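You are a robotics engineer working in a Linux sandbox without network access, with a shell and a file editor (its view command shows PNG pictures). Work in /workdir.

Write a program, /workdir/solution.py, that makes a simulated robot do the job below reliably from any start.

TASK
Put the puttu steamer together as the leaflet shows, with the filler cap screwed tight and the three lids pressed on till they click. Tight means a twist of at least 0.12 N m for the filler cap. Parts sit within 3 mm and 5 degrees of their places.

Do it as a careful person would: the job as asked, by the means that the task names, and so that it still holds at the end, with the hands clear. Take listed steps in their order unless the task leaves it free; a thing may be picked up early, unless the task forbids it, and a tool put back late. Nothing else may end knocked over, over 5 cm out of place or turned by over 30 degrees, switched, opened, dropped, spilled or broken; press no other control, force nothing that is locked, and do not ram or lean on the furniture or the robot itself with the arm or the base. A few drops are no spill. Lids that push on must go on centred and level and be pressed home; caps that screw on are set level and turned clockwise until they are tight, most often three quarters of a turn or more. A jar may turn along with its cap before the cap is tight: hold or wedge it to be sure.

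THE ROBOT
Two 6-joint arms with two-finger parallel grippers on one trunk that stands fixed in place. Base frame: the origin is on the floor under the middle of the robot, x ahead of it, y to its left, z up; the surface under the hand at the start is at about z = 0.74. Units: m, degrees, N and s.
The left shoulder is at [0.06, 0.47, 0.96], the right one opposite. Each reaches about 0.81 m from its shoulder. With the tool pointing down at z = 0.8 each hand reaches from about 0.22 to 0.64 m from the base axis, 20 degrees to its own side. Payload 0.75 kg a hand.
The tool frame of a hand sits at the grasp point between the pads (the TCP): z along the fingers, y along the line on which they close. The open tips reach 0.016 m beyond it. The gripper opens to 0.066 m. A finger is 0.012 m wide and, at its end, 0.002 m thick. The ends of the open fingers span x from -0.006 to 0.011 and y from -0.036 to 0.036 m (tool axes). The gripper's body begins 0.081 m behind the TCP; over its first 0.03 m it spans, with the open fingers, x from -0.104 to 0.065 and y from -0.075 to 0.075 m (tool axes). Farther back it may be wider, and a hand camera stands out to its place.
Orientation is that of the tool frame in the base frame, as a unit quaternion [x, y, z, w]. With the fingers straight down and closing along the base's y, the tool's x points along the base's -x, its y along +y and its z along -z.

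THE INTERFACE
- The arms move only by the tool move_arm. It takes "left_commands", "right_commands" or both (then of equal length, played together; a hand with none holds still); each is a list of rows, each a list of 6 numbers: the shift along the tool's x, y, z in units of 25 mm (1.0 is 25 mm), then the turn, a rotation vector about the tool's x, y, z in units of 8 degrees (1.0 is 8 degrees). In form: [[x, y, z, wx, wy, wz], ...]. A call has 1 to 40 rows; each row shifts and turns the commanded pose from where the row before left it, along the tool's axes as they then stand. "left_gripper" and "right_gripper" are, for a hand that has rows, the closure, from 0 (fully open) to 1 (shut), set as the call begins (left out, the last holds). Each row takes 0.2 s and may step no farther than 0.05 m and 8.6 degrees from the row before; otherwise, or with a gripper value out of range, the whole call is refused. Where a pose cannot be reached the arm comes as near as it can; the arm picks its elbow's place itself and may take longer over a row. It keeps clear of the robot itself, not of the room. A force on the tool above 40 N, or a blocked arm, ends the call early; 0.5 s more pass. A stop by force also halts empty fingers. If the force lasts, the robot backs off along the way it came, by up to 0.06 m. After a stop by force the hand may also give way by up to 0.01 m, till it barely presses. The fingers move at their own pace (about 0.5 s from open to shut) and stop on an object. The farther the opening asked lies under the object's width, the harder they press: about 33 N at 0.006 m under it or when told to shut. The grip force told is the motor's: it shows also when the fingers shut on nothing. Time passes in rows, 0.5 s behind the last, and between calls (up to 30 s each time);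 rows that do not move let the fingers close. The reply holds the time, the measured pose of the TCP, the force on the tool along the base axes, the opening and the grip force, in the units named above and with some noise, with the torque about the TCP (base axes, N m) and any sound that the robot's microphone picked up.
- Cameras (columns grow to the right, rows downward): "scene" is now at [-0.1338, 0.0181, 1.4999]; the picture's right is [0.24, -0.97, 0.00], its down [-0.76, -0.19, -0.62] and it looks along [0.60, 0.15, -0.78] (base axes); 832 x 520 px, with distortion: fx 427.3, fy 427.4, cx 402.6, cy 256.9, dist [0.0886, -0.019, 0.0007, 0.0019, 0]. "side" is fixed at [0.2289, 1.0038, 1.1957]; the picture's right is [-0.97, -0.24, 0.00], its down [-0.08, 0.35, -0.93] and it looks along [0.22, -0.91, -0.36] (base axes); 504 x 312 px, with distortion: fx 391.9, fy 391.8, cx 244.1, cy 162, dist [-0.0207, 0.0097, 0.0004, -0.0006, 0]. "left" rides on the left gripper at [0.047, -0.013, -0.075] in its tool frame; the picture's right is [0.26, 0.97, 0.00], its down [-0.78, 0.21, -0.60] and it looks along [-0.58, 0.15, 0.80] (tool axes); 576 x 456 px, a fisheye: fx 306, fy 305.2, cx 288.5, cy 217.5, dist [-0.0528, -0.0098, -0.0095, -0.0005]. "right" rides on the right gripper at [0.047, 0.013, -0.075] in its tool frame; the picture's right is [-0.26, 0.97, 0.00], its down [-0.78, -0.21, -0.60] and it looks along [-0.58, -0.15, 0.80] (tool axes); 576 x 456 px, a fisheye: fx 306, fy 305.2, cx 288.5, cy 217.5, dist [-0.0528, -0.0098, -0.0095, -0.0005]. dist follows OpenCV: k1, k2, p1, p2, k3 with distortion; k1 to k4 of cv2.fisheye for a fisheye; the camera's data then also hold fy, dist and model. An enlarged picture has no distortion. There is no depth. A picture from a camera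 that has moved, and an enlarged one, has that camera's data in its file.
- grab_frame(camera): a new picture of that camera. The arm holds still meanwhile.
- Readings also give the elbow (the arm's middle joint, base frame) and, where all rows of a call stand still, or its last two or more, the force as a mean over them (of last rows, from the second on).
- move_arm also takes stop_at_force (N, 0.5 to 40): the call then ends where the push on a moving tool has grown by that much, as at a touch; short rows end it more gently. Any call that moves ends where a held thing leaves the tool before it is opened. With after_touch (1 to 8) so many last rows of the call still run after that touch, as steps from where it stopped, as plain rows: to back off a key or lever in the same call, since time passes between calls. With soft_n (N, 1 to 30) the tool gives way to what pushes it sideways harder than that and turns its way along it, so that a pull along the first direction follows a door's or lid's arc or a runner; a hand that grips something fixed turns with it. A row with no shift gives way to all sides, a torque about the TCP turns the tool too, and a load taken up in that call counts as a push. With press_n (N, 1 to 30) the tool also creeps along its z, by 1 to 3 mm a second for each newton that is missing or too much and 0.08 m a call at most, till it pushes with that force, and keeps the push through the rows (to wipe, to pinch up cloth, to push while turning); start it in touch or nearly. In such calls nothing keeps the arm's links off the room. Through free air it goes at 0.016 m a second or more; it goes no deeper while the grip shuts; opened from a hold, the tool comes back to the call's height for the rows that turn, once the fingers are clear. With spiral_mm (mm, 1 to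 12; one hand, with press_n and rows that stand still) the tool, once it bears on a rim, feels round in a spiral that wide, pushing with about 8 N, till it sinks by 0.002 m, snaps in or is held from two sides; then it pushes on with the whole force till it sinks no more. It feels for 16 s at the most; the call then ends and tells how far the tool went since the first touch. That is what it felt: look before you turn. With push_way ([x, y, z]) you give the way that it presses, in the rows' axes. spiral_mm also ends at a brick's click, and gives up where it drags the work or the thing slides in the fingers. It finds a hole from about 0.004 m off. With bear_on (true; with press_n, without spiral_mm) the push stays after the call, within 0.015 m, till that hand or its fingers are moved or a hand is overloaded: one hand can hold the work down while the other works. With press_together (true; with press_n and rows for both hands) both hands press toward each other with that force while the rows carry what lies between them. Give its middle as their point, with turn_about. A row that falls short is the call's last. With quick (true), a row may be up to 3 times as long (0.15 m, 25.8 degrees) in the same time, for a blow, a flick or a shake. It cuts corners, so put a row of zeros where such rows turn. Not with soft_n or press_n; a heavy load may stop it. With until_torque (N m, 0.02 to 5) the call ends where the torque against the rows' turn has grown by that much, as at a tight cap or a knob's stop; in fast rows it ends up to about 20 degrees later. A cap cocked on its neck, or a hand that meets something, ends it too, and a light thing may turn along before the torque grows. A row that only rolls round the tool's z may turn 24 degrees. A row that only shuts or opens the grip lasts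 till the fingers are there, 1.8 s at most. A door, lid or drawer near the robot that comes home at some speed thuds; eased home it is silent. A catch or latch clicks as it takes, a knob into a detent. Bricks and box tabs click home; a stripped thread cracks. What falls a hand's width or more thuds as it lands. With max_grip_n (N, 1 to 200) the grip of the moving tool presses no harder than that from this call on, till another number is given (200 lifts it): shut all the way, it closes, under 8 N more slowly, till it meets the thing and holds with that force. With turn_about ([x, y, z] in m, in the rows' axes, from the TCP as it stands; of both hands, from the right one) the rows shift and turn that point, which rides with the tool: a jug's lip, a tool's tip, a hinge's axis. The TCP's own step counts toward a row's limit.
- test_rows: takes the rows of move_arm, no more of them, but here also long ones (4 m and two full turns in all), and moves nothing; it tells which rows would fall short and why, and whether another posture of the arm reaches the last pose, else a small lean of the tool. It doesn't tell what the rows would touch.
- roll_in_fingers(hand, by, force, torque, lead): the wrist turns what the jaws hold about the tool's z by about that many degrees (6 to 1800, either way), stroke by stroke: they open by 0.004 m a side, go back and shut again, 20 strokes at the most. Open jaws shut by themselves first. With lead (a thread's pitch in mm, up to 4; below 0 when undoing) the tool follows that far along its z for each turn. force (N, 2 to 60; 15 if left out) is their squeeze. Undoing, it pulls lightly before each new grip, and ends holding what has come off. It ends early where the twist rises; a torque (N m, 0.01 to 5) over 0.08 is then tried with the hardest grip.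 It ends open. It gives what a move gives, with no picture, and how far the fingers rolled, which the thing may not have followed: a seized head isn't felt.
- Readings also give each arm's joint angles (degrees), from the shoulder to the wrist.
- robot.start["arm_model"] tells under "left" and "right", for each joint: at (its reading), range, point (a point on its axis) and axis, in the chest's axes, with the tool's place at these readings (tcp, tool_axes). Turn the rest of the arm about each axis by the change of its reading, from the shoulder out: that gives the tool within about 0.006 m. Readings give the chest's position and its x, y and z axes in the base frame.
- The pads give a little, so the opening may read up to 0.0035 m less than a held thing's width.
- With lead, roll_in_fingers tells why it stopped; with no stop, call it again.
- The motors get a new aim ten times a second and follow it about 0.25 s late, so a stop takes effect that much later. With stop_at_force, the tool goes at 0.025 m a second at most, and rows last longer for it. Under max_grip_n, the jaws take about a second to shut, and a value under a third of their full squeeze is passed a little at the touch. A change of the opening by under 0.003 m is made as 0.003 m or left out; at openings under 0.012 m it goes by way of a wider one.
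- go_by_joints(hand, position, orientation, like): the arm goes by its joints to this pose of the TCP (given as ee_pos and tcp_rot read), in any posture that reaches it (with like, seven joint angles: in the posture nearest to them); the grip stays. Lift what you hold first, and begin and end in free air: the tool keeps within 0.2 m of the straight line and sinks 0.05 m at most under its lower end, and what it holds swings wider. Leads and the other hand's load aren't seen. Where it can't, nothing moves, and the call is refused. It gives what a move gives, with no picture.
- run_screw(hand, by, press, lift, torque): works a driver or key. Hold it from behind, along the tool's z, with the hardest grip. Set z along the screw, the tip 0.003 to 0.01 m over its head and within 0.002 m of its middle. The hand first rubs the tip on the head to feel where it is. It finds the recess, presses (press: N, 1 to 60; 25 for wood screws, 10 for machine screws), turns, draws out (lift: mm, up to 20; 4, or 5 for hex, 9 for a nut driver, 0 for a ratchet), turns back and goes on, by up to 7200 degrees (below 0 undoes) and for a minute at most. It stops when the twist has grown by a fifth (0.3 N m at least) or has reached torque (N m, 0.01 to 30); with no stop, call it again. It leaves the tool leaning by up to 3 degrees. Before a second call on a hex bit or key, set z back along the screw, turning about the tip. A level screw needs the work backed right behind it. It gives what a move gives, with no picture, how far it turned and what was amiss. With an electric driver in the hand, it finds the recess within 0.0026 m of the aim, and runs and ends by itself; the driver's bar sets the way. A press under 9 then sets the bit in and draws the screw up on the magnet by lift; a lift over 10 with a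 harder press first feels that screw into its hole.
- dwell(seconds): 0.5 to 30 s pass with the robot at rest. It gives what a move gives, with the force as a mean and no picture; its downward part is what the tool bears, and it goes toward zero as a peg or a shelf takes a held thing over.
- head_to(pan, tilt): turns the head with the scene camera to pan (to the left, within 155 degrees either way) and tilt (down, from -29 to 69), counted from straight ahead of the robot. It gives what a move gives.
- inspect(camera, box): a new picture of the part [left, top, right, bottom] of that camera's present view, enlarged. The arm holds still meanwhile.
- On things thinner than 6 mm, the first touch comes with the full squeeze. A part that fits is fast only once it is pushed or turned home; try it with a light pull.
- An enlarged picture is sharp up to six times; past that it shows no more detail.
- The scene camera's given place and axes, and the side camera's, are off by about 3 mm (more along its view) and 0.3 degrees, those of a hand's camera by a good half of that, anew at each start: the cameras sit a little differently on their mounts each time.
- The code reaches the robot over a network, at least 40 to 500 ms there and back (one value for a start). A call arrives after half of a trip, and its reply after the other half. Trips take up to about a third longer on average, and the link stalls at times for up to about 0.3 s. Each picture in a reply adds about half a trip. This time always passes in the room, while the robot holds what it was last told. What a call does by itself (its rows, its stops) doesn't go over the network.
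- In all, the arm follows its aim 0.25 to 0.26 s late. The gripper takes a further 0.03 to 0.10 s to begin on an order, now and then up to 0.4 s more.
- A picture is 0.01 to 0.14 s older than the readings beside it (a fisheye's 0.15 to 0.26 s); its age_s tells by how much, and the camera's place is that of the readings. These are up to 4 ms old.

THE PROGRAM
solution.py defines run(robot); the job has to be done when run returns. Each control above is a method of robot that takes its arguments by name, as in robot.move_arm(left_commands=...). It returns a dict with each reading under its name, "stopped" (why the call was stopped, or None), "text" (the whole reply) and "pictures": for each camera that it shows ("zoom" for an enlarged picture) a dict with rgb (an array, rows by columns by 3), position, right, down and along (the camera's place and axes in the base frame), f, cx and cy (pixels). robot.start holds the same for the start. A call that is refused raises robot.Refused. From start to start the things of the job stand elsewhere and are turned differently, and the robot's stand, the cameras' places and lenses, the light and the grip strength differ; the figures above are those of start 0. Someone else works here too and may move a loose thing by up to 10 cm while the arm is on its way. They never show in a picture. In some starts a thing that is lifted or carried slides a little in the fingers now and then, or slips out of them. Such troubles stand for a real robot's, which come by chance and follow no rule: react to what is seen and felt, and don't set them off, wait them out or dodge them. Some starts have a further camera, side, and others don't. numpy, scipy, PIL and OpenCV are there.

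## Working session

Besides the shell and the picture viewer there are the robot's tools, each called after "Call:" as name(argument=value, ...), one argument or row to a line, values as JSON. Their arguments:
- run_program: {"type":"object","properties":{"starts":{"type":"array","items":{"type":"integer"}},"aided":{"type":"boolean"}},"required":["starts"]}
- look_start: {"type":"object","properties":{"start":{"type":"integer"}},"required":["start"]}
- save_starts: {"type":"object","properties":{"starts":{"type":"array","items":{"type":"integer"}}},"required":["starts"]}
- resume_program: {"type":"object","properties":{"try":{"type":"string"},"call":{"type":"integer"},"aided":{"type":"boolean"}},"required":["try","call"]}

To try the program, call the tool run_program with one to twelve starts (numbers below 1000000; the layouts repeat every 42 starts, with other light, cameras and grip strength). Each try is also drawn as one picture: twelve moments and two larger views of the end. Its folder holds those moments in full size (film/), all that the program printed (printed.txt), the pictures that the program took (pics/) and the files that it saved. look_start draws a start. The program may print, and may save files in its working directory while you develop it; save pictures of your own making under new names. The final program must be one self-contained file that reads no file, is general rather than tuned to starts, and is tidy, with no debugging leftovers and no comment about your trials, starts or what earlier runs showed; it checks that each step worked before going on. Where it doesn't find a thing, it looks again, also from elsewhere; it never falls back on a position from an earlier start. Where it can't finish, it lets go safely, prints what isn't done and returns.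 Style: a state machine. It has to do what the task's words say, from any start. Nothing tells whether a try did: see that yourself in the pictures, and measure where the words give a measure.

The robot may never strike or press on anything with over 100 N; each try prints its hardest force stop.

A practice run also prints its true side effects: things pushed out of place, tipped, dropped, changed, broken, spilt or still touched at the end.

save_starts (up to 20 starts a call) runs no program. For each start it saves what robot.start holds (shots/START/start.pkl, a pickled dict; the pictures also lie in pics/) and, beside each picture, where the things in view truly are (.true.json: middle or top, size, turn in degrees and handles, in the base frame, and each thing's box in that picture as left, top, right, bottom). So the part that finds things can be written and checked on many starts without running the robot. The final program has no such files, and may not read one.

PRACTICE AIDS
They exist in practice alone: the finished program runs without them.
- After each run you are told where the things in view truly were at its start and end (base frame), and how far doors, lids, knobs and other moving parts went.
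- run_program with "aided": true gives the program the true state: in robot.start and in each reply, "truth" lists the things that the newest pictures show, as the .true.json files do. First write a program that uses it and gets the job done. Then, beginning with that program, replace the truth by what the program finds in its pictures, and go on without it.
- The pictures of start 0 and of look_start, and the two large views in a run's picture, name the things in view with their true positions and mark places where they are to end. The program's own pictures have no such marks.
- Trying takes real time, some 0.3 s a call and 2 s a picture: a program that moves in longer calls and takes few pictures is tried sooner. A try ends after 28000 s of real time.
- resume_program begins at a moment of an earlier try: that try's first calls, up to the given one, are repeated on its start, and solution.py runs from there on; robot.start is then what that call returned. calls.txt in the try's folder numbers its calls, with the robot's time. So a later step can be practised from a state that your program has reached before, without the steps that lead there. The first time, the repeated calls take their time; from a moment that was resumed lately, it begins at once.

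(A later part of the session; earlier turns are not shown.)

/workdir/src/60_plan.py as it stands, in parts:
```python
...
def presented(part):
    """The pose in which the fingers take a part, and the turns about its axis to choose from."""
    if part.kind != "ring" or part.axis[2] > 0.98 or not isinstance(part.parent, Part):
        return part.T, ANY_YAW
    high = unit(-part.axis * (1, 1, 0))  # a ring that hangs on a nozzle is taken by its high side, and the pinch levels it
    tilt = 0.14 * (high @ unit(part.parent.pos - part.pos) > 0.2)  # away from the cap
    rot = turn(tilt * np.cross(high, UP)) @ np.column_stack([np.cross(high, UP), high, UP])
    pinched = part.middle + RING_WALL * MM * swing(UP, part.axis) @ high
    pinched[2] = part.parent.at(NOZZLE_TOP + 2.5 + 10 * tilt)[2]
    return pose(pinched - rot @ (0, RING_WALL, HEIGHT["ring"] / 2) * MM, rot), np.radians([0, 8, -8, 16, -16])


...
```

```bash
cd /workdir && cat src/50_scene.py src/30_vision.py
```

```text
# ---------------------------------------------------------------- finding the parts and keeping track of them

WORK_AREA = (0.18, 0.74), (-0.45, 0.69)
BOARD_HEIGHT = 0.75
STANDING = spread((2.5, 2.5, 0.4), (0.15, 0.15, 1.0))


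class Scene:
    """The arms, the cameras and the parts that have been found."""

    def __init__(self, robot):
        self.robot, self.belief = robot, Belief()
        self.left, self.right = self.arms = [Arm(robot, self.belief, name) for name in ("left", "right")]
        self.head, self.board = Frame(self.belief), Frame(self.belief)
        self.board.put(None, pose(UP * BOARD_HEIGHT), spread((0, 0, 5), 0))
        self.parts, self.doubted = [], set()
        self.missing = [Part(self.belief, kind) for kind, count in COUNT.items() for _ in range(count)]
        self.overview = None

    def all(self, kind):
        return [part for part in self.parts if part.kind == kind]

    # -- pictures

    def aim_head(self):
        way = np.r_[np.mean(WORK_AREA, 1), BOARD_HEIGHT] - self.robot.start["pictures"]["scene"]["position"]
        self.robot.head_to(pan=float(np.degrees(np.arctan2(way[1], way[0]))),
                           tilt=float(np.degrees(np.arctan2(-way[2], norm(way[:2])))))
        self.robot.dwell(seconds=0.5)
        pic = self.robot.grab_frame(camera="scene")["pictures"]["scene"]
        self.head.put(None, camera_pose(pic), spread(3, 0.3))
        self.overview = View(pic, self.head)

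    def zoom(self, points):
        """An enlarged picture from the head that takes in these points, without what the arms hide."""
        uv, size = self.overview.project(points), self.overview.size
        half = np.minimum(max((np.ptp(uv, axis=0) / size).max(), 1 / 6), 1) * size / 2
        middle = np.clip((uv.min(0) + uv.max(0)) / 2, half, size - half)
        box = np.r_[middle - half, middle + half].round().astype(int).tolist()
        view = View(self.robot.inspect(camera="scene", box=box)["pictures"]["zoom"], self.head)
        for arm in self.arms:
            places = arm.chain(arm.q + arm.play(arm.q))[0]
            for piece in finger_pieces(arm.gap) + [box_points(box) for box in BODY]:
                view.cover(apply(arm.T, piece.reshape(-1, 3)), 3)
            for link in (places[1:3], places[2:4]):
                view.cover(padded(link, 0.045), 3)
        return view

    def zoom_on(self, parts, margin=0.015):
        return self.zoom(padded(np.vstack([part.skin for part in parts]), margin))

    def hand_view(self, arm):
        view = View(self.robot.grab_frame(camera=arm.name)["pictures"][arm.name], arm.camera)
        for piece in finger_pieces(arm.gap):
            view.cover(apply(arm.T, piece.reshape(-1, 3)), 4)
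        return view

    # -- the search

    def stand(self, part, pos, cov=STANDING, yaw=0.0):
        part.put(self.board, pose(np.r_[pos[:2], self.board.pos[2]], spin(2, yaw)), cov)

    def spots(self, view, part, area):
        """The places in an area where the view has most edges like those of the part standing there."""
        cell, grid = 0.05, np.linspace(-0.025, 0.025, 21)
        twists = np.zeros((6, grid.size ** 2))
        twists[:2] = np.reshape(np.meshgrid(grid, grid), (2, -1))
        found = []
        for x, y in itertools.product(*(np.arange(low + cell / 2, high + cell / 2, cell) for low, high in area)):
            self.stand(part, (x, y))
            points, ways, weights = part.outline(self.head.pos, 14 if part.kind in ("pot", "plate") else 6)
            keep = ~part.hides(points, self.head.pos)
            if part.kind == "plate":
                keep &= abs(norm((points - part.pos)[:, :2]) - 0.05) > 0.03
            trace = Trace(view, part, points[keep], ways[keep], weights[keep])
            scores = trace.scores(twists, 2) / trace.weights.sum()
            found.append((scores.max(), np.array([x, y]) + twists[:2, scores.argmax()]))
        return sorted(found, key=lambda spot: -spot[0])

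    def fit_standing(self, view, part, place):
        """Fit a part that stands near this place; the pose and the share of its edges that were found."""
        results = []
        for yaw in np.radians(np.arange(0, 120, 15) if part.kind == "plate" else [0]):
            self.stand(part, place, spread((2.5, 2.5, 3), (0.15, 0.15, 6 * (part.kind == "plate"))), yaw)
            fit = Fit([view], [part], self.near(part)).search(3, 300).refine((2.0, 1.3, 1.0))
            results.append((self.evidence(fit), part.T))
            fit.undo()
        return max(results, key=lambda result: result[0])

    @staticmethod
    def evidence(fit):
        """The share of a single part's edges that were found, less if most of it is out of sight."""
        (view,), (part,), (match, count) = fit.views, fit.parts, fit.match()
        eye = view.camera.pos
        points = part.outline(eye, 4 * norm(part.at(20) - eye) / view.f[0] / MM)[0]
        return match * min(1.0, 0.5 + 0.7 * count / (~part.hides(points, eye)).sum()) * (count > 25)

    def near(self, part):
        return [other for other in self.parts if other is not part and norm(other.middle - part.middle) < 0.3]

    def overlaps(self, part):
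        core = (part.skin + part.middle) / 2
        return any(other.distance(part.skin).min() < -0.004 or norm(other.middle - core).min() < 0.6 * RADIUS[other.kind] * MM
                   for other in self.near(part))

    def confirm(self, part, T, view, least):
        """Count a part that may stand at T as found if it does; without a view, a close look is taken."""
        part.put(self.board, T, spread((3, 3, 5), (0.3, 0.3, 2 * (part.kind == "plate"))))
        if self.overlaps(part):
            return False
        view = view or self.zoom_on([part])
        fit = Fit([view], [part], self.near(part)).search().refine()
        found, evidence = part.T, self.evidence(fit)
        sunk = part.kind == "tube" and part.pos[2] < self.board.pos[2] - 0.006
        fit.undo()
        note("confirm", part.kind, found[:3, 3], (evidence, fit.match()[1]))
        if evidence < least:
            return False
        if not sunk:
            ray = found[:3, 3] - self.head.pos
            level = found[:3, 3] + ray * (self.board.pos[2] - found[2, 3]) / ray[2]
            self.stand(part, level, yaw=np.arctan2(found[1, 0], found[0, 0]))
        else:
            part.put(self.board, found, spread(4, 0.3))
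        Fit([view], [part], self.near(part)).search().refine().accept()
        self.missing.remove(part)
        self.parts.append(part)
        return True

    def tiles(self):
        """Pictures from the head that cover the work area, each with its piece of that."""
        cuts = [np.linspace(low, high, 1 + int(np.ceil((high - low) / most))) for (low, high), most in zip(WORK_AREA, (0.3, 0.4))]
        areas = [(across, along) for across in zip(cuts[0], cuts[0][1:]) for along in zip(cuts[1], cuts[1][1:])]
        return [(self.zoom(padded(np.array(list(itertools.product(*area, (0.75, 0.87)))), 0.06)), area) for area in areas]

    def find(self, tiles, least=0.8):
        """Search the pictures for the missing parts, standing upright."""
        for kind in COUNT:
            wanted = [part for part in self.missing if part.kind == kind]
            if not wanted:
                continue
            spots = sorted((spot + (view,) for view, area in tiles for spot in self.spots(view, wanted[0], area)),
                           key=lambda spot: -spot[0])
            places, fits = [], []
            for score, place, view in spots:
                self.stand(wanted[0], place)
                if score > 0.45 and len(places) < len(wanted) + 4 and all(norm(place - other) > 0.012 for other in places) \
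                        and not self.overlaps(wanted[0]):
                    places.append(place)
                    fits.append(self.fit_standing(view, wanted[0], place) + (view,))
                    if sum(fit[0] > 0.9 for fit in fits) == len(wanted):
                        break
            for match, T, view in sorted(fits, key=lambda fit: -fit[0]):
                plain = match > 0.92 and kind not in ("pot", "plate", "tube")
                if wanted and match > least and self.confirm(wanted[0], T, view if plain else None, least - 0.1):
                    wanted.pop(0)

    # -- keeping track

    def lose(self, part):
        for rider in [other for other in self.parts if part in other.stack]:
            self.parts.remove(rider)
            self.missing.append(rider)

    def look(self, focus, arm=None, head=True, least=0.55, else_at=()):
        """Correct the belief from fresh pictures; tells whether the parts in focus were about where they should be,
        or the first of them at one of the other poses given."""
        views = ([self.hand_view(arm)] if arm else []) + ([self.zoom_on(focus)] if head and focus else [])
        if len(else_at):
            self.pick_pose(views, focus[0], [focus[0].T] + list(else_at))
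        return self.explain(views, focus, least)

    def pick_pose(self, views, part, poses):
        """Put a part at the pose near which it fits the views best; the first will do if it fits well."""
        merits = []
        for T in poses:
            part.put(part.parent, T, part.slack)
            fit = Fit(views, [part], self.near(part)).search(5, 600).refine((2.0, 1.3, 1.0))
            merits.append(fit.merit())
            fit.undo()
            note("pose", part.kind, fit.match(), merits[-1])
            if fit.match()[0] > 0.85 and fit.match()[1] > 60:
                break
        part.put(part.parent, poses[np.argmax(merits)], part.slack)

    def explain(self, views, focus, least):
        """Fit the parts to the views, allowing those in focus more and more freedom till they match."""
        for part in self.parts:
            part.loosen(spread(0.04, 0.01))
        cov, fits = self.belief.cov.copy(), []
        for freedom in (0, 1, 3):
            for part in {bearer for part in focus for bearer in part.stack}:
                part.loosen(freedom ** 2 * part.slack)
            fit = Fit(views, self.parts).search(8, 2000 * (1 + freedom)).refine()
            each = [fit.match(part, view) for part in focus + [None] for view in views]
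            seen = all(match > 0.55 or count < 40 for match, count in map(fit.match, focus)) \
                and all(match > least and count > 15 for match, count in map(fit.match, focus[:1])) and fit.match()[0] > 0.55
            note("look", fit, focus, seen, freedom)
            fit.undo()
            self.belief.cov[:] = cov
            if seen:
                fits.append((fit.merit() - 5 * freedom, fit))
                if all(match > 0.75 - 10 / max(count, 1) for match, count in each):
                    break
        if fits:
            fit = max(fits, key=lambda pair: pair[0])[1]
            fit.accept()
            self.doubted |= {part for part in self.parts if fit.match(part)[0] < 0.3 and fit.match(part)[1] > 60}
        return bool(fits)

    def review(self):
        """With the arms aside: give up the parts that are gone from their places, and search for all that are missing."""
        tiles = self.tiles()
        fit = Fit([view for view, _ in tiles], self.parts).refine()
        fit.undo()
        for part in list(self.parts):
            match, count = fit.match(part)
            exposed = part.parent is self.board or part.kind == "tube"
            if part in self.parts and (exposed and match < 0.6 and count > 30 or part in self.doubted) \
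                    and not isinstance(part.stack[-1].parent, Arm) and not self.look([part]):
                note("lost", part.kind, part.pos, match, count)
                self.lose(part)
        self.doubted = set()
        self.find(tiles)


# ---------------------------------------------------------------- pictures, and fitting the parts' edges to them

def camera_pose(pic):
    axes = Rotation.from_matrix(np.column_stack([pic["right"], pic["down"], pic["along"]]))
    return pose(pic["position"], axes.as_matrix())


class View:
    """A picture and the frame of its camera. free marks the pixels that may show parts."""

    def __init__(self, pic, camera):
        self.rgb, self.camera = pic["rgb"], camera
        self.size = np.array(self.rgb.shape[1::-1])
        self.f = np.array([pic["f"], pic.get("fy", pic["f"])])
        self.centre = np.array([pic["cx"], pic["cy"]])
        self.dist, self.fisheye = pic.get("dist"), pic.get("model") == "fisheye"
        self.free = np.zeros(self.rgb.shape[:2], np.uint8)
        self.free[3:-3, 3:-3] = 1
        if self.fisheye:
            rows, cols = np.indices(self.free.shape)
            self.free[np.hypot(cols - self.centre[0], rows - self.centre[1]) > 0.96 * self.f[0]] = 0
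        self.image = np.sqrt(self.rgb.astype(np.float32) + 12) * 24
        self.smooth = cv2.GaussianBlur(self.image, (0, 0), 0.7)
        self.maps = {}

    def project(self, points):
        c = apply(inverse(self.camera.T), points)
        if self.fisheye:
            r = norm(c[..., :2]) + 1e-12
            angle = np.minimum(np.arctan2(r, c[..., 2]), 1.3)
            xy = c[..., :2] * (angle * np.polyval(np.r_[self.dist[::-1], 1], angle ** 2) / r)[..., None]
        else:
            xy = c[..., :2] / np.maximum(c[..., 2:], 1e-3)
            if self.dist is not None:
                k1, k2, p1, p2, k3 = self.dist
                x, y = np.clip(xy[..., 0], -1.8, 1.8), np.clip(xy[..., 1], -1.8, 1.8)
                r2 = x * x + y * y
                gain = 1 + r2 * (k1 + r2 * (k2 + r2 * k3))
                xy = np.stack([x * gain + 2 * p1 * x * y + p2 * (r2 + 2 * x * x),
                               y * gain + 2 * p2 * x * y + p1 * (r2 + 2 * y * y)], -1)
        return xy * self.f + self.centre

    def shows(self, uv):
        at = np.clip(np.round(uv).astype(int), 0, self.size - 1)
        return self.free[at[..., 1], at[..., 0]] > 0

    def cover(self, points, margin):
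        """Rule out the part of the picture that a convex body with these corners takes up."""
        hull = cv2.convexHull(np.clip(self.project(points), -9999, 9999).astype(np.int32))
        cv2.fillConvexPoly(self.free, hull, 0)
        cv2.polylines(self.free, [hull], True, 0, 2 * margin)

    def edge_maps(self, blur):
        """For each of eight directions, how surely (0 to 1) an edge across it lies near each pixel."""
        if blur not in self.maps:
            if 0 not in self.maps:
                soft = cv2.GaussianBlur(self.image, (0, 0), 1.0)
                dx, dy = cv2.Sobel(soft, -1, 1, 0) / 8, cv2.Sobel(soft, -1, 0, 1) / 8
                xx, yy, xy = (dx * dx).sum(2), (dy * dy).sum(2), (dx * dy).sum(2)
                way, strength = 0.5 * np.arctan2(2 * xy, xx - yy), np.hypot(xx - yy, 2 * xy)
                sure = strength / (strength + 20 + 12 * np.median(strength))
                self.maps[0] = [(sure * np.cos(way - k * np.pi / 8) ** 12).astype(np.float32) for k in range(8)]
            disc = cv2.getStructuringElement(cv2.MORPH_ELLIPSE, (2 * (blur // 2) + 1,) * 2)
            maps = np.array([cv2.GaussianBlur(cv2.dilate(m, disc), (0, 0), 0.5 * blur) for m in self.maps[0]])
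            maps[:, self.free == 0] = 0.2
            self.maps[blur] = maps
        return self.maps[blur]

    def edges_across(self, uv, normal, reach):
        """The edges on a line across each point: offsets in pixels, and how sure each is (0 where there is none)."""
        steps = np.arange(-reach - 1.5, reach + 1.6, 0.5)
        line = steps[None, :, None] * normal[:, None]
        along = normal[:, ::-1] * (1, -1)
        colour = sum(cv2.remap(self.smooth, ((uv + k * along)[:, None] + line).astype(np.float32), None,
                               cv2.INTER_LINEAR, borderMode=cv2.BORDER_REPLICATE) for k in (-1.5, 0, 1.5)) / 3
        slope = norm(colour[:, 4:] - colour[:, :-4])
        before, here, after = slope[:, :-2], slope[:, 1:-1], slope[:, 2:]
        peak = (here >= before) & (here > after)
        offset = steps[3:-3] + 0.25 * peak * (before - after) / np.minimum(before - 2 * here + after, -1e-6)
        return offset, peak * here ** 2 / (here ** 2 + 14 * here + 150)


class Trace:
    """The edge points of a part that a view should show, some pixels apart, and how they move with the part."""

    def __init__(self, view, part, points, ways, weights):
        self.view, self.part, self.weights = view, part, weights
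        self.uv = view.project(points)
        slope = np.stack(view.project(points + 1e-5 * np.eye(3)[:, None]) - self.uv, -1) / 1e-5
        self.normal = unit((slope @ ways[..., None])[..., 0])[:, ::-1] * (1, -1)
        self.motion = np.concatenate([slope, np.cross((points - part.pos)[:, None], slope)], -1)

    def moves(self, twists):
        return (self.motion.reshape(-1, 6).astype(np.float32) @ twists.astype(np.float32)).reshape(len(self.uv), 2, -1)

    def scores(self, twists, blur):
        """How much of it lies on edges after each of the twists (in columns)."""
        moves = self.moves(twists)
        cols, rows = (np.clip(moves[:, k] + self.uv[:, k, None] + 0.5, 0, self.view.size[k] - 1).astype(int) for k in (0, 1))
        way = np.round(np.arctan2(self.normal[:, 1], self.normal[:, 0]) * 8 / np.pi).astype(int) % 8
        return self.weights @ self.view.edge_maps(blur)[way[:, None], rows, cols]


def traces(view, parts, others, pixels):
    """The traces of the parts in a view, without what they and the others hide."""
    eye, found = view.camera.pos, []
    for index, part in enumerate(parts):
        points, ways, weights = part.outline(eye, pixels * norm(part.at(20) - eye) / view.f[0] / MM)
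        found.append((points, ways, weights, np.full(len(points), index)))
    columns = [np.concatenate(column) for column in zip(*found)]
    keep = view.shows(view.project(columns[0]))
    for part in list(parts) + list(others):
        keep[keep] = ~part.hides(columns[0][keep], eye)
    chosen = [keep & (columns[3] == index) for index in range(len(parts))]
    return [Trace(view, part, *(column[mine] for column in columns[:3]))
            for part, mine in zip(parts, chosen) if mine.sum() >= 4]


class Fit:
    """Corrects the belief till the edges of the parts lie on those in the views. The others only hide things."""

    def __init__(self, views, parts, others=()):
        self.views, self.parts, self.others = views, parts, others
        self.belief = parts[0].belief
        self.start = self.belief.x.copy()
        self.root = np.linalg.cholesky(self.belief.cov + 1e-14 * np.eye(len(self.start)))
        self.u, self.cov = np.zeros(len(self.start)), np.eye(len(self.start))
        self.hits = []

    def traces(self, pixels):
        """Each trace with the twist of its part against its camera per standard deviation."""
        return [(trace, trace.part.slope_against(view.camera) @ self.root)
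                for view in self.views for trace in traces(view, self.parts, self.others, pixels)]

    def move(self, step):
        self.u = self.u + step
        self.belief.x[:] = self.start + self.root @ self.u

    def search(self, rounds=7, draws=2000):
        """Find the edges roughly, anywhere within the belief's uncertainty."""
        random, lines = np.random.default_rng(0), self.traces(9)
        if not lines:
            return self
        sway = sum(slope.T @ np.einsum("pia,pib->ab", trace.motion, trace.motion) @ slope / len(trace.uv)
                   for trace, slope in lines)
        size, ways = np.linalg.eigh(sway)
        ways = ways[:, size > 1.5][:, -14:]
        cov = 1.5 * np.eye(ways.shape[1])
        for _ in range(rounds if ways.size else 0):
            tries = np.linalg.cholesky(cov) @ random.standard_normal((len(cov), draws))
            tries[:, 0] = 0
            score, widest = -0.5 * ((tries + (self.u @ ways)[:, None]) ** 2).sum(0), 0
            for trace, slope in lines:
                twists = slope @ ways @ tries
                swept = np.median(trace.moves(twists[:, :50]).std(2))
                score += trace.scores(twists, int(np.clip(swept / 3.5, 1, 5)))
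                widest = max(widest, swept)
            best = tries[:, np.argsort(-score)[:30]]
            self.move(ways @ best[:, 0])
            cov = 0.02 * (best - best[:, :1]) @ (best - best[:, :1]).T + 0.1 * cov
            if widest < 1.5:
                break
            lines = self.traces(9)
        return self

    def refine(self, widths=(3.0, 1.8, 1.2, 1.0)):
        """Lay the edges exactly."""
        for width in widths:
            lines = [(trace, slope, (trace.normal[..., None] * trace.motion).sum(1))
                     + trace.view.edges_across(trace.uv, trace.normal, np.ceil(3 * width))
                     for trace, slope in self.traces(4)]
            step = np.zeros(len(self.u))
            for _ in range(4):
                matrix, pull, self.hits = np.eye(len(step)), -self.u, []
                for trace, slope, across, offset, sure in lines:
                    miss = offset - (across @ (slope @ step))[:, None]
                    merit = sure * np.exp(-0.5 * (miss / width) ** 2)
                    pick = np.arange(len(merit)), merit.argmax(1)
                    weighted = across.T * trace.weights * merit[pick] / (3 * width ** 2)
                    matrix += slope.T @ (weighted @ across) @ slope
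                    pull = pull + slope.T @ (weighted @ offset[pick])
                    self.hits.append((trace, (sure * (abs(miss) < 1.2)).max(1) > 0.2))
                step = np.linalg.solve(matrix, pull)
            self.cov = np.linalg.inv(matrix)
            self.move(step)
        return self

    def match(self, part=None, view=None):
        """The share of the edges in sight that were found, and how many points are in sight."""
        mine = [(trace.weights, hit) for trace, hit in self.hits if part in (None, trace.part) and view in (None, trace.view)]
        if not mine:
            return 0.0, 0
        weights, hit = (np.concatenate(column) for column in zip(*mine))
        return weights @ hit / weights.sum(), len(hit)

    def merit(self):
        return sum(trace.weights @ (hit - 0.5) for trace, hit in self.hits)

    def accept(self):
        self.move(0)
        cov = self.root @ self.cov @ self.root.T
        self.belief.cov[:] = (cov + cov.T) / 2

    def undo(self):
        self.belief.x[:] = self.start
```

```bash
cd /workdir && cat src/10_math.py; ls dev; cat dev/mock.py | head -150; cat dev/b.sh dev/build.py
```

```text
import itertools
from collections import Counter, namedtuple

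import cv2
import numpy as np
from scipy.ndimage import minimum_filter1d
from scipy.sparse.csgraph import dijkstra
from scipy.spatial.transform import Rotation

MM = 0.001
UP = np.array([0.0, 0.0, 1.0])


class Trouble(Exception):
    """A step didn't work out; remedy is the state to go on with, if one is known."""

    def __init__(self, what, remedy=None):
        super().__init__(what)
        self.remedy = remedy


# ---------------------------------------------------------------- rigid motions (4 x 4 matrices)

def norm(v):
    return np.linalg.norm(v, axis=-1)


def unit(v):
    return v / np.maximum(norm(v), 1e-12)[..., None]


def heading(angle):
    return np.stack([np.cos(angle), np.sin(angle), 0 * angle], -1)


def turn(rotvec):
    return cv2.Rodrigues(np.asarray(rotvec, float))[0]


def rotvec(rot):
    return Rotation.from_matrix(rot).as_rotvec()


def spin(axis, angle):
    """Rotations about the x, y or z axis (0, 1 or 2)."""
    i, j = (axis + 1) % 3, (axis + 2) % 3
    out = np.zeros(np.shape(angle) + (3, 3))
    out[..., axis, axis] = 1
    out[..., i, i] = out[..., j, j] = np.cos(angle)
    out[..., j, i] = np.sin(angle)
    out[..., i, j] = -np.sin(angle)
    return out


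def pose(pos=(0, 0, 0), rot=np.eye(3)):
    out = np.zeros(np.broadcast_shapes(np.shape(pos)[:-1], np.shape(rot)[:-2]) + (4, 4))
    out[..., :3, :3], out[..., :3, 3], out[..., 3, 3] = rot, pos, 1
    return out


def inverse(T):
    return pose(-T[:3, :3].T @ T[:3, 3], T[:3, :3].T)


def apply(T, points):
    if T.ndim > 2:
        return points @ np.swapaxes(T[:, :3, :3], 1, 2) + T[:, None, :3, 3]
    return np.asarray(points) @ T[:3, :3].T + T[:3, 3]


def shifted(T, by):
    return pose(T[..., :3, 3] + by, T[..., :3, :3])


def padded(points, margin):
    return (points[:, None] + margin * np.vstack([np.eye(3), -np.eye(3)])).reshape(-1, 3)


def twist_between(A, B):
    """The shift and the turn, in the outer axes, that take A onto B."""
    return np.r_[B[:3, 3] - A[:3, 3], rotvec(B[:3, :3] @ A[:3, :3].T)]


def carried(twists, lever):
    """Twists (in columns), told about a point that lies by lever from where they were told."""
    return np.vstack([twists[:3] + np.cross(twists[3:], lever, axis=0), twists[3:]])


def swing(a, b):
    """The shortest rotation that takes the direction a to b."""
    axis = np.cross(a, b)
    return turn(unit(axis) * np.arctan2(norm(axis), a @ b))


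def angle_between(a, b):
    return np.degrees(np.arctan2(norm(np.cross(a, b)), a @ b))


def wrapped(angle):
    return (angle + np.pi) % (2 * np.pi) - np.pi


def spread(shift, tilt):
    """Covariance of a twist from deviations in mm and degrees (each one number, or three)."""
    return np.diag(np.r_[np.ones(3) * shift * MM, np.radians(np.ones(3) * tilt)] ** 2 + 1e-16)


# ---------------------------------------------------------------- where things are, and how unsure that is

class Belief:
    """Corrections to the places of all things, with one covariance over all of them."""

    def __init__(self):
        self.x, self.cov = np.zeros(0), np.zeros((0, 0))

    def slot(self, size):
        self.x, self.cov = np.pad(self.x, (0, size)), np.pad(self.cov, (0, size))
        return slice(len(self.x) - size, len(self.x))


class Frame:
    """A thing that rides on its parent (None: on the floor), at a place that pictures may correct."""

    def __init__(self, belief):
        self.belief, self.slot = belief, belief.slot(6)
        self.parent = self.local = self.slack = None

    def put(self, parent, T, cov):
        """It is now at T, give or take cov (in its own axes) against the parent."""
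        self.parent, self.local, self.slack = parent, inverse(parent.T) @ T if parent else T, cov
        self.belief.x[self.slot] = self.belief.cov[self.slot] = self.belief.cov[:, self.slot] = 0
        self.loosen(cov)

    def loosen(self, cov):
        self.belief.cov[self.slot, self.slot] += cov

    @property
    def T(self):
        error = self.belief.x[self.slot]
        local = self.local @ pose(error[:3], turn(error[3:]))
        return self.parent.T @ local if self.parent else local

    @property
    def pos(self):
        return self.T[:3, 3]

    @property
    def axis(self):
        return self.T[:3, 2]

    def slope(self):
        """How it moves with each number of the belief (6 rows)."""
        if self.parent:
            out = carried(self.parent.slope(), self.pos - self.parent.pos)
            rot = self.parent.T[:3, :3] @ self.local[:3, :3]
        else:
            out, rot = np.zeros((6, len(self.belief.x))), self.local[:3, :3]
        out[:, self.slot] += np.kron(np.eye(2), rot)
        return out

    def slope_against(self, other):
        return self.slope() - carried(other.slope(), self.pos - other.pos)


b.sh
base.py
build.py
cal1.py
cal2.py
cal3.py
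cal4.py
dbg.py
dbg_old.py
dry.py
e1.py
e2.py
e3.py
e4.py
ed.py
fing.py
fric.py
geo.py
k1.py
k2.py
k3.py
k4.py
l.sh
mock.py
mont.py
off.py
prof.py
rings.py
s1.py
s2.py
tail.py
v1.py
# the real state machine on ideal arms, with injected troubles: finds exceptions and endless loops
exec(open('/workdir/dev/dry.py').read().split("if __name__")[0])
import random
def mock(s,p_fail=0.0,seed=0,verbose=False):
    rnd=random.Random(seed); t0=time.time(); states=[]
    job=Job(Fake(pickle.load(open(f'/workdir/shots/{s}/start.pkl','rb')))); sc=job.scene; sc.board.put(None,pose(UP*.752),spread(0,0))
    home={}
    def first(*a,**k):
        for kind,c in truth(s):
            p=[p for p in sc.missing if p.kind==kind][0]; sc.stand(p,c); sc.missing.remove(p); sc.parts.append(p)
        lid=sc.all('lid')[0].pos
        for k,p in enumerate([p for p in sc.missing if p.kind=='lid']):
            sc.stand(p,(lid[0]-.01,lid[1]-.11*(k+1)-.06*(s==18))); sc.missing.remove(p); sc.parts.append(p)
        for p in sc.parts: home[p]=p.pos
        sc.find=again
    def again(*a,**k):
        for p in list(sc.missing): sc.stand(p,home[p]); sc.missing.remove(p); sc.parts.append(p)
    def review(*a,**k):
        for p in sc.doubted:
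            if p in sc.parts and p.parent is sc.board: sc.lose(p)
        sc.doubted=set(); again()
    sc.find=first; sc.aim_head=lambda:None; sc.tiles=lambda:[]; sc.review=review
    sc.look=lambda *a,**k: rnd.random()>p_fail
    for arm in sc.arms:
        def take_over(arm=arm): arm.sure=True
        def send(aims,arm=arm,**o):
            assert np.isfinite(np.array(aims,float)).all()
            job.rows=getattr(job,'rows',0)+len(aims)+2.5
            arm.aim=np.array(aims[-1]); q=arm.aim-arm.hang(arm.aim)
            st=states[-1]
            if st in('screw','press','start_thread'): q=np.r_[arm.q[:5],q[5]]
            arm.q=q; arm.torque=np.array([0,0,.3*(job.strokes>2)])
            if st=='press' and rnd.random()<.5: arm.heard='snap'
            arm.gap=GRIPS[job.part.kind].width*MM if arm.closure==1 and (arm.gap>0 ) else OPEN*(1-arm.closure)
            if arm.load and st in('carry','grasp') and rnd.random()<p_fail/2: arm.gap=0; raise Trouble('slipped')
            if rnd.random()<p_fail/8: raise Trouble('stopped')
            return {'stopped':None}
        arm.send=send; arm.take_over=take_over; arm.settle=lambda *a,**k:None
    def nt(tag,*a):
        if tag=='state':
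            states.append(a[1].__name__)
            if len(states)>900: raise SystemExit('LOOP '+' '.join(states[-30:]))
            if a[1].__name__=='enter' :
                job.arm.q=job.arm.solve(job.tool_over_seat(job.seat.stroke-.004))
    globals()['note']=nt
    import io,contextlib
    out=io.StringIO()
    with contextlib.redirect_stdout(out): job.run()
    L=out.getvalue().splitlines()
    print(s,len(states),'states',{k:v for k,v in Counter(states).items() if k in('set_down','make_room','review','recover','tamp','search')},len(L)-1,'troubles:',L[-1][:30],'cpu %.0fs sim %.0fs'%(time.time()-t0,job.rows*.2), 'load' if job.arm and job.arm.load else '',flush=True)
    if verbose or 'Not' in L[-1] or p_fail==0 and len(L)>1: print('   '+'\n   '.join(L[-9:-1]))
if __name__=='__main__':
    for s in sys.argv[2:]: mock(int(s),float(sys.argv[1]),int(s))
#!/bin/bash
# usage: b.sh 'RESUME=...' ['SKIP=...'] [extra files]
cd /workdir; printf 'RESUME=None; SKIP=()\n%s\n' "$1" > tmp/opt.py; shift; python3 dev/build.py dev/tail.py "$@" tmp/opt.py
import sys,glob
src=''.join(open(f).read() for f in sorted(glob.glob('/workdir/src/*.py'))).rstrip()+'\n'
for f in sys.argv[1:]: src+='\n\n'+open(f).read()
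open('/workdir/solution.py','w').write(src)
compile(src,'s','exec'); print(len(src.splitlines()),'lines')
```

```bash
cd /workdir && sed -i 's/NOZZLE_TOP + 2.5 + 10 \* tilt/NOZZLE_TOP + 1.3 + 10 * tilt/' src/60_plan.py && grep -n "NOZZLE_TOP +" src/60_plan.py && timeout 500 python3 dev/mock.py 0 1 && dev/b.sh "PATIENCE=4" && cat dev/tail.py
```

```text
46:    pinched[2] = part.parent.at(NOZZLE_TOP + 1.3 + 10 * tilt)[2]
1 186 states {} 0 troubles: The steamer is put together. cpu 41s sim 698s 
1873 lines
import pickle, time, os
np.set_printoptions(precision=2, suppress=True, linewidth=200)
class Proxy:
    def __init__(s, robot, n=0): s.r, s.n, s.start, s.Refused, s.t = robot, n, robot.start, robot.Refused, 0
    def __getattr__(s, name):
        if name.startswith('__'): raise AttributeError(name)
        def f(**k):
            s.n += 1; r = getattr(s.r, name)(**k); s.t = r.get('t', s.t); s.last = r
            if r.get('truth'): s.truth = r['truth']
            for line in r['text'].splitlines():
                if any(w in line.lower() for w in ('sound', 'hear', 'click', 'thud', 'crack')): note('HEARD', line)
            if r.get('stopped'): note('STOPPED', r['stopped'])
            return r
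        return f
class P(pickle.Pickler):
    def persistent_id(s, o): return 'robot' if isinstance(o, Proxy) else ('c', o.__name__) if isinstance(o, type) and globals().get(o.__name__) is o and o.__module__ == Job.__module__ else None
class U(pickle.Unpickler):
    def persistent_load(s, i): return ROBOT if i == 'robot' else globals()[i[1]]
def overlay(view, fit):
    im = view.rgb[..., ::-1].copy(); im[view.free == 0] = im[view.free == 0] * 0.7 + np.array([40, 0, 0])
    for trace, hit in fit.hits:
        if trace.view is view:
            for (u, v), h in zip(np.round(trace.uv).astype(int), hit): im[v, u] = (0, 255, 0) if h else (0, 0, 255)
    return im
def note(tag, *a):
    log = open('log.txt', 'a'); head = f'{ROBOT.n:4d} {ROBOT.t:6.1f}'
    if tag == 'state':
        job, st = a; a = (st.__name__, job.todo[:1], job.arm and job.arm.name, f'cpu {time.process_time():.0f} wall {time.time() - T0:.0f}')
        os.makedirs('st', exist_ok=True); ov = job.scene.overview
        if ov is not None: ov.rgb = ov.image = ov.smooth = ov.free = None
        with open(f'st/{ROBOT.n}.pkl', 'wb') as f: P(f).dump((job, st.__name__))
    if tag == 'look':
        fit, focus, good, lvl = a; os.makedirs('ov', exist_ok=True); out = []
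        for k, v in enumerate(fit.views):
            cv2.imwrite(f'ov/{ROBOT.n:04d}_{k}{'abcd'[lvl]}.jpg', overlay(v, fit), [cv2.IMWRITE_JPEG_QUALITY, 93])
            out.append('%.2f/%d' % fit.match(None, v) + ''.join(' %s %.2f/%d' % ((p.kind,) + fit.match(p, v)) for p in focus))
        a = (good, lvl, ' | '.join(out), 'u %.1f' % norm(fit.u), 'low:' + ','.join('%s %.2f/%d' % ((p.kind,) + fit.match(p)) for p in fit.parts if fit.match(p)[0] < .6 and fit.match(p)[1] > 25))
    if tag == 'grasp': a = a[:2] + (a[2] * np.repeat([1000, 57.3], 3),)
    if tag == 'confirm': a = (a[0], a[1] * 1000, '%.2f/%d' % a[2])
    print(head, tag, *[round(x, 4) if isinstance(x, float) else x for x in a], file=log)
def run(robot):
    global ROBOT, T0
    T0 = time.time(); ROBOT = Proxy(robot)
    LEAFLET[:] = [s for s in LEAFLET if s[0] not in SKIP and s not in SKIP]
    if RESUME:
        ROBOT.n = RESUME[1]; job, name = U(open(f'/workdir/runs/{RESUME[0]}/st/{RESUME[1]}.pkl', 'rb')).load()
        job.troubles.clear()
        job.run(getattr(job, RESUME[2] if len(RESUME) > 2 else name.lstrip("_")))
    else:
        job = Job(ROBOT)
        job.run()
    note('state', job, job.review)
    print('todo', job.todo[:1], len(job.todo), 'wall', round(time.time() - T0))
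```

Call:
run_program(
  starts=[43,48,49,50],
)

```text
start 43: the program ran to its end; ended at 422 s after 230 calls; force stops 0; side effects: none; picture: runs/025_start43/film.png
truly, at the start (base frame, m): puttu pot middle [0.492, 0.178, 0.794], turned 90.0 degrees; nozzle plate middle [0.498, 0.393, 0.774], turned 87.0 degrees; sealing ring middle [0.324, 0.481, 0.755], turned 113.0 degrees; puttu tube middle [0.611, 0.023, 0.827], turned 82.0 degrees; coir sleeve middle [0.457, 0.018, 0.777], turned 90.0 degrees; stemmed sieve middle [0.523, 0.554, 0.814], turned 96.0 degrees; sealing ring middle [0.344, 0.378, 0.755], turned 90.0 degrees; puttu tube middle [0.599, -0.062, 0.827], turned 90.0 degrees; coir sleeve middle [0.469, -0.056, 0.777], turned 87.0 degrees; stemmed sieve middle [0.454, 0.526, 0.814], turned 118.0 degrees; sealing ring middle [0.315, 0.29, 0.755], turned 8.0 degrees; puttu tube middle [0.578, -0.227, 0.827], turned -154.0 degrees; coir sleeve middle [0.415, -0.209, 0.777], turned -39.0 degrees; stemmed sieve middle [0.384, 0.564, 0.814], turned -169.0 degrees; filler cap middle [0.303, 0.165, 0.759], turned -95.0 degrees; tube lid middle [0.352, 0.018, 0.765], turned 90.0 degrees
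truly, at the end (base frame, m): puttu pot middle [0.486, 0.182, 0.794], turned 87.0 degrees; nozzle plate middle [0.486, 0.183, 0.852], turned 42.0 degrees; sealing ring middle [0.537, 0.194, 0.843], turned 73.0 degrees; puttu tube middle [0.611, 0.023, 0.827], turned 82.0 degrees; coir sleeve middle [0.457, 0.018, 0.777], turned 90.0 degrees; stemmed sieve middle [0.523, 0.554, 0.814], turned 96.0 degrees; sealing ring middle [0.47, 0.134, 0.853], turned 54.0 degrees; puttu tube middle [0.599, -0.062, 0.827], turned 90.0 degrees; coir sleeve middle [0.469, -0.056, 0.777], turned 87.0 degrees; stemmed sieve middle [0.454, 0.526, 0.814], turned 118.0 degrees; sealing ring middle [0.315, 0.29, 0.755], turned 8.0 degrees; puttu tube middle [0.578, -0.227, 0.827], turned -154.0 degrees; coir sleeve middle [0.415, -0.209, 0.777], turned -39.0 degrees; stemmed sieve middle [0.384, 0.564, 0.814], turned -169.0 degrees; filler cap middle [0.486, 0.183, 0.873], turned -12.0 degrees; tube lid middle [0.352, 0.018, 0.765], turned 90.0 degrees
check: the ring doesn't sit in its place
check: the ring doesn't sit in its place
grasp: the fingers closed to 0 mm on the ring
grasp: the fingers closed to 0 mm on the ring
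grasp: the fingers closed to 0 mm on the ring
Not done: ring 2, ring 3, tube 1, tube 2, tube 3, sleeve 1, sleeve 2, sleeve 3, sieve 1, sieve 2, sieve 3, lid 1, lid 2, lid 3
todo [('ring', 1)] 14 wall 857

start 48: the program ran to its end; ended at 908 s after 433 calls; force stops 0; side effects: none; picture: runs/025_start48/film.png
truly, at the start (base frame, m): puttu pot middle [0.542, 0.228, 0.794], turned 90.0 degrees; nozzle plate middle [0.567, 0.446, 0.774], turned -75.0 degrees; sealing ring middle [0.392, 0.503, 0.755], turned 78.0 degrees; puttu tube middle [0.617, 0.068, 0.827], turned 90.0 degrees; coir sleeve middle [0.507, 0.068, 0.777], turned 90.0 degrees; stemmed sieve middle [0.617, 0.603, 0.814], turned 90.0 degrees; sealing ring middle [0.394, 0.428, 0.755], turned 90.0 degrees; puttu tube middle [0.619, -0.008, 0.827], turned 169.0 degrees; coir sleeve middle [0.507, -0.027, 0.777], turned 90.0 degrees; stemmed sieve middle [0.495, 0.613, 0.814], turned -79.0 degrees; sealing ring middle [0.375, 0.277, 0.755], turned 8.0 degrees; puttu tube middle [0.613, -0.145, 0.827], turned 110.0 degrees; coir sleeve middle [0.506, -0.181, 0.777], turned 138.0 degrees; stemmed sieve middle [0.41, 0.618, 0.814], turned -66.0 degrees; filler cap middle [0.402, 0.193, 0.759], turned 123.0 degrees; tube lid middle [0.396, 0.094, 0.765], turned 132.0 degrees
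truly, at the end (base frame, m): puttu pot middle [0.54, 0.229, 0.794], turned 88.0 degrees; nozzle plate middle [0.539, 0.23, 0.852], turned -79.0 degrees; sealing ring middle [0.59, 0.239, 0.843], turned -2.0 degrees; puttu tube middle [0.591, 0.241, 0.922], turned 101.0 degrees; coir sleeve middle [0.59, 0.241, 0.917], turned 91.0 degrees; stemmed sieve middle [0.575, 0.553, 0.814], turned 79.0 degrees; sealing ring middle [0.523, 0.181, 0.843], turned 68.0 degrees; puttu tube middle [0.522, 0.181, 0.922], turned -100.0 degrees; coir sleeve middle [0.523, 0.18, 0.917], turned 153.0 degrees; stemmed sieve middle [0.521, 0.182, 0.922], turned 113.0 degrees; sealing ring middle [0.505, 0.27, 0.843], turned 28.0 degrees; puttu tube middle [0.506, 0.27, 0.922], turned 151.0 degrees; coir sleeve middle [0.507, 0.269, 0.917], turned 159.0 degrees; stemmed sieve middle [0.592, 0.241, 0.922], turned 136.0 degrees; filler cap middle [0.539, 0.23, 0.873], turned -176.0 degrees; tube lid middle [0.396, 0.094, 0.765], turned 132.0 degrees
approach: the ring is not where it was
check: the sieve is not seen in its place
lower: the sieve sticks
lower: the sieve sticks
lower: the sieve sticks
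lower: the sieve sticks
Not done: sieve 2, sieve 3, lid 1, lid 2, lid 3
todo [('sieve', 1)] 5 wall 1860

start 49: the program ran to its end; ended at 453 s after 237 calls; force stops 0; side effects: none; picture: runs/025_start49/film.png
truly, at the start (base frame, m): puttu pot middle [0.492, 0.178, 0.794], turned 90.0 degrees; nozzle plate middle [0.517, 0.396, 0.774], turned -75.0 degrees; sealing ring middle [0.336, 0.561, 0.755], turned 159.0 degrees; puttu tube middle [0.62, 0.012, 0.827], turned -66.0 degrees; coir sleeve middle [0.457, 0.018, 0.777], turned 90.0 degrees; stemmed sieve middle [0.604, 0.539, 0.814], turned -5.0 degrees; sealing ring middle [0.313, 0.426, 0.755], turned -151.0 degrees; puttu tube middle [0.567, -0.077, 0.827], turned 90.0 degrees; coir sleeve middle [0.457, -0.077, 0.777], turned 90.0 degrees; stemmed sieve middle [0.487, 0.553, 0.814], turned 90.0 degrees; sealing ring middle [0.334, 0.254, 0.755], turned 111.0 degrees; puttu tube middle [0.588, -0.221, 0.827], turned -122.0 degrees; coir sleeve middle [0.457, -0.172, 0.777], turned 90.0 degrees; stemmed sieve middle [0.407, 0.553, 0.814], turned 90.0 degrees; filler cap middle [0.363, 0.171, 0.759], turned -143.0 degrees; tube lid middle [0.339, 0.08, 0.765], turned -108.0 degrees
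truly, at the end (base frame, m): puttu pot middle [0.488, 0.18, 0.794], turned 88.0 degrees; nozzle plate middle [0.49, 0.18, 0.852], turned -56.0 degrees; sealing ring middle [0.336, 0.561, 0.755], turned 159.0 degrees; puttu tube middle [0.62, 0.012, 0.827], turned -66.0 degrees; coir sleeve middle [0.457, 0.018, 0.777], turned 90.0 degrees; stemmed sieve middle [0.604, 0.539, 0.814], turned -5.0 degrees; sealing ring middle [0.313, 0.426, 0.755], turned -151.0 degrees; puttu tube middle [0.567, -0.077, 0.827], turned 90.0 degrees; coir sleeve middle [0.457, -0.077, 0.777], turned 90.0 degrees; stemmed sieve middle [0.566, 0.523, 0.765], turned 68.0 degrees; sealing ring middle [0.334, 0.254, 0.755], turned 111.0 degrees; puttu tube middle [0.588, -0.221, 0.827], turned -122.0 degrees; coir sleeve middle [0.457, -0.172, 0.777], turned 90.0 degrees; stemmed sieve middle [0.407, 0.553, 0.814], turned 90.0 degrees; filler cap middle [0.49, 0.18, 0.873], turned 165.0 degrees; tube lid middle [0.339, 0.08, 0.765], turned -108.0 degrees
regrip: the cap is not on the neck
align: the cap is not seen in the hand over its place
lower: the cap doesn't go down
choose: no cap is to be seen
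choose: no cap is to be seen
Not done: cap 1, ring 1, ring 2, ring 3, tube 1, tube 2, tube 3, sleeve 1, sleeve 2, sleeve 3, sieve 1, sieve 2, sieve 3, lid 1, lid 2, lid 3
todo [('cap', 0)] 16 wall 968

start 50: the program ran to its end; ended at 419 s after 221 calls; force stops 0; side effects: none; picture: runs/025_start50/film.png
truly, at the start (base frame, m): puttu pot middle [0.542, 0.228, 0.794], turned 90.0 degrees; nozzle plate middle [0.548, 0.44, 0.774], turned -169.0 degrees; sealing ring middle [0.394, 0.518, 0.755], turned 90.0 degrees; puttu tube middle [0.617, 0.068, 0.827], turned 90.0 degrees; coir sleeve middle [0.483, 0.087, 0.777], turned -4.0 degrees; stemmed sieve middle [0.617, 0.603, 0.814], turned 90.0 degrees; sealing ring middle [0.394, 0.428, 0.755], turned 90.0 degrees; puttu tube middle [0.578, -0.007, 0.827], turned 91.0 degrees; coir sleeve middle [0.507, -0.027, 0.777], turned 90.0 degrees; stemmed sieve middle [0.537, 0.603, 0.814], turned 90.0 degrees; sealing ring middle [0.4, 0.296, 0.755], turned -93.0 degrees; puttu tube middle [0.652, -0.163, 0.827], turned -57.0 degrees; coir sleeve middle [0.501, -0.15, 0.777], turned -146.0 degrees; stemmed sieve middle [0.417, 0.593, 0.814], turned -139.0 degrees; filler cap middle [0.343, 0.154, 0.759], turned 62.0 degrees; tube lid middle [0.372, 0.074, 0.765], turned 101.0 degrees
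truly, at the end (base frame, m): puttu pot middle [0.533, 0.225, 0.794], turned 85.0 degrees; nozzle plate middle [0.532, 0.224, 0.852], turned 168.0 degrees; sealing ring middle [0.522, 0.173, 0.843], turned 60.0 degrees; puttu tube middle [0.617, 0.068, 0.827], turned 90.0 degrees; coir sleeve middle [0.483, 0.087, 0.777], turned -4.0 degrees; stemmed sieve middle [0.617, 0.603, 0.814], turned 90.0 degrees; sealing ring middle [0.582, 0.24, 0.843], turned 53.0 degrees; puttu tube middle [0.578, -0.007, 0.827], turned 91.0 degrees; coir sleeve middle [0.507, -0.027, 0.777], turned 90.0 degrees; stemmed sieve middle [0.537, 0.603, 0.814], turned 90.0 degrees; sealing ring middle [0.4, 0.296, 0.755], turned -93.0 degrees; puttu tube middle [0.652, -0.163, 0.827], turned -57.0 degrees; coir sleeve middle [0.501, -0.15, 0.777], turned -146.0 degrees; stemmed sieve middle [0.417, 0.593, 0.814], turned -139.0 degrees; filler cap middle [0.532, 0.224, 0.873], turned 167.0 degrees; tube lid middle [0.372, 0.074, 0.765], turned 101.0 degrees
check: the ring doesn't sit in its place
grasp: the fingers closed to 0 mm on the ring
grasp: the fingers closed to 0 mm on the ring
grasp: the fingers closed to 0 mm on the ring
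grasp: the fingers closed to 0 mm on the ring
Not done: ring 2, ring 3, tube 1, tube 2, tube 3, sleeve 1, sleeve 2, sleeve 3, sieve 1, sieve 2, sieve 3, lid 1, lid 2, lid 3
todo [('ring', 1)] 14 wall 835
```

```bash
cd /workdir; cat dev/l.sh; cat dev/rings.py; python3 dev/rings.py 025_start43 025_start48 025_start50
```

```text
#!/bin/bash
# l.sh run [exclude-regex]
grep -v "confirm\|followed\|settle\|state .*\(carry\|align\|enter\|lower\|release\|check\|grasp\|approach\)${2:+\\|$2}" /workdir/runs/$1*/log.txt | cut -c1-${W:-170}
exec(open('/workdir/dev/off.py').read())
import re
def rings(run):
    L=open(glob.glob(f'/workdir/runs/{run}*/log.txt')[0]).read().splitlines()
    rel=None
    for l in L:
        m=re.match(r"\s*(\d+)\s+[\d.]+ state (\w+) \[\('ring'",l)
        if m and m[2]=='release': rel=int(m[1])
        if rel and ('CHECK ring' in l or 'not seen in its' in l):
            n=int(l.split()[0]); a=load(run,rel); b=load(run,n); arm=a.arm; seat=seat_pose(a.seat)
            near=unit(arm.T[:3,1]*(1,1,0)); side=np.cross(UP,near); ring=[p for p in b.scene.parts+b.scene.missing if p.slot==a.part.slot][0]
            high=unit(-ring.axis*(1,1,0)); tip=apply(arm.T,(2*MM,-arm.gap/2-MM,16*MM))-seat[:3,3]
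            foot=a.part.pos-seat[:3,3]; hold=a.hold
            print(run[-2:],n,'tilt %4.1f'%angle_between(ring.axis,UP),'high dir %4.0f'%np.degrees(np.arctan2(high@side,high@near)),
              'foot near/side/z %5.1f %5.1f %5.1f'%(foot@near/MM,foot@side/MM,foot[2]/MM-20.4),'tilt near/side %4.1f %4.1f'%(-np.degrees(a.part.axis@near),np.degrees(a.part.axis@side)),
              'tip r %4.1f z %4.1f'%(tip@near/MM,tip[2]/MM-20.4),'floor %4.1f'%(apply(inverse(hold),(2*MM,0,16*MM))[2]/MM),'F',arm.force)
            rel=None
if __name__=='__main__':
    for r in sys.argv[1:]: rings(r)
43 139 tilt  0.5 high dir  -93 foot near/side/z  -0.1  -0.6  -2.9 tilt near/side  3.9  0.4 tip r 20.6 z  1.3 floor  2.7 F [ 2.8 -0.8 -0.7]
43 159 tilt 22.2 high dir  -26 foot near/side/z  -2.2   1.1   0.4 tilt near/side  2.9 -0.3 tip r 18.6 z  4.1 floor  2.7 F [-2.9  2.5 -1.9]
43 187 tilt 14.6 high dir   79 foot near/side/z  -0.0  -0.9  -1.4 tilt near/side  4.0  0.2 tip r 20.6 z  5.2 floor  4.8 F [-3.3  3.1 -3.3]
48 124 tilt  0.1 high dir   58 foot near/side/z   0.8  -0.3  -2.5 tilt near/side  3.8  0.1 tip r 21.8 z  1.8 floor  3.0 F [-1.4  2.2 -0.7]
48 143 tilt  0.5 high dir  139 foot near/side/z   0.5  -0.1  -2.9 tilt near/side  3.7 -0.2 tip r 21.6 z  2.8 floor  4.3 F [ 5.7 -2.5  0.1]
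48 174 tilt  0.2 high dir  -36 foot near/side/z   0.7   0.6  -2.5 tilt near/side  3.7 -0.1 tip r 21.8 z  2.4 floor  3.6 F [-1.2  0.  -1.6]
50 133 tilt  0.4 high dir  102 foot near/side/z   0.5   1.7  -6.3 tilt near/side  4.1 -0.6 tip r 21.3 z -0.2 floor  4.7 F [ 6.7 -2.3 -0.5]
50 157 tilt 18.8 high dir  139 foot near/side/z   1.8  -0.8  -0.5 tilt near/side  4.4  0.1 tip r 22.8 z  4.3 floor  3.1 F [ 1.4 -0.7 -1.9]
```

```bash
cd /workdir && W=190 dev/l.sh 025_start50 | awk '/state carry \[\(.ring., 0/{f=1} f' | cut -c1-190 | head -120
```

```text
(no output)
```

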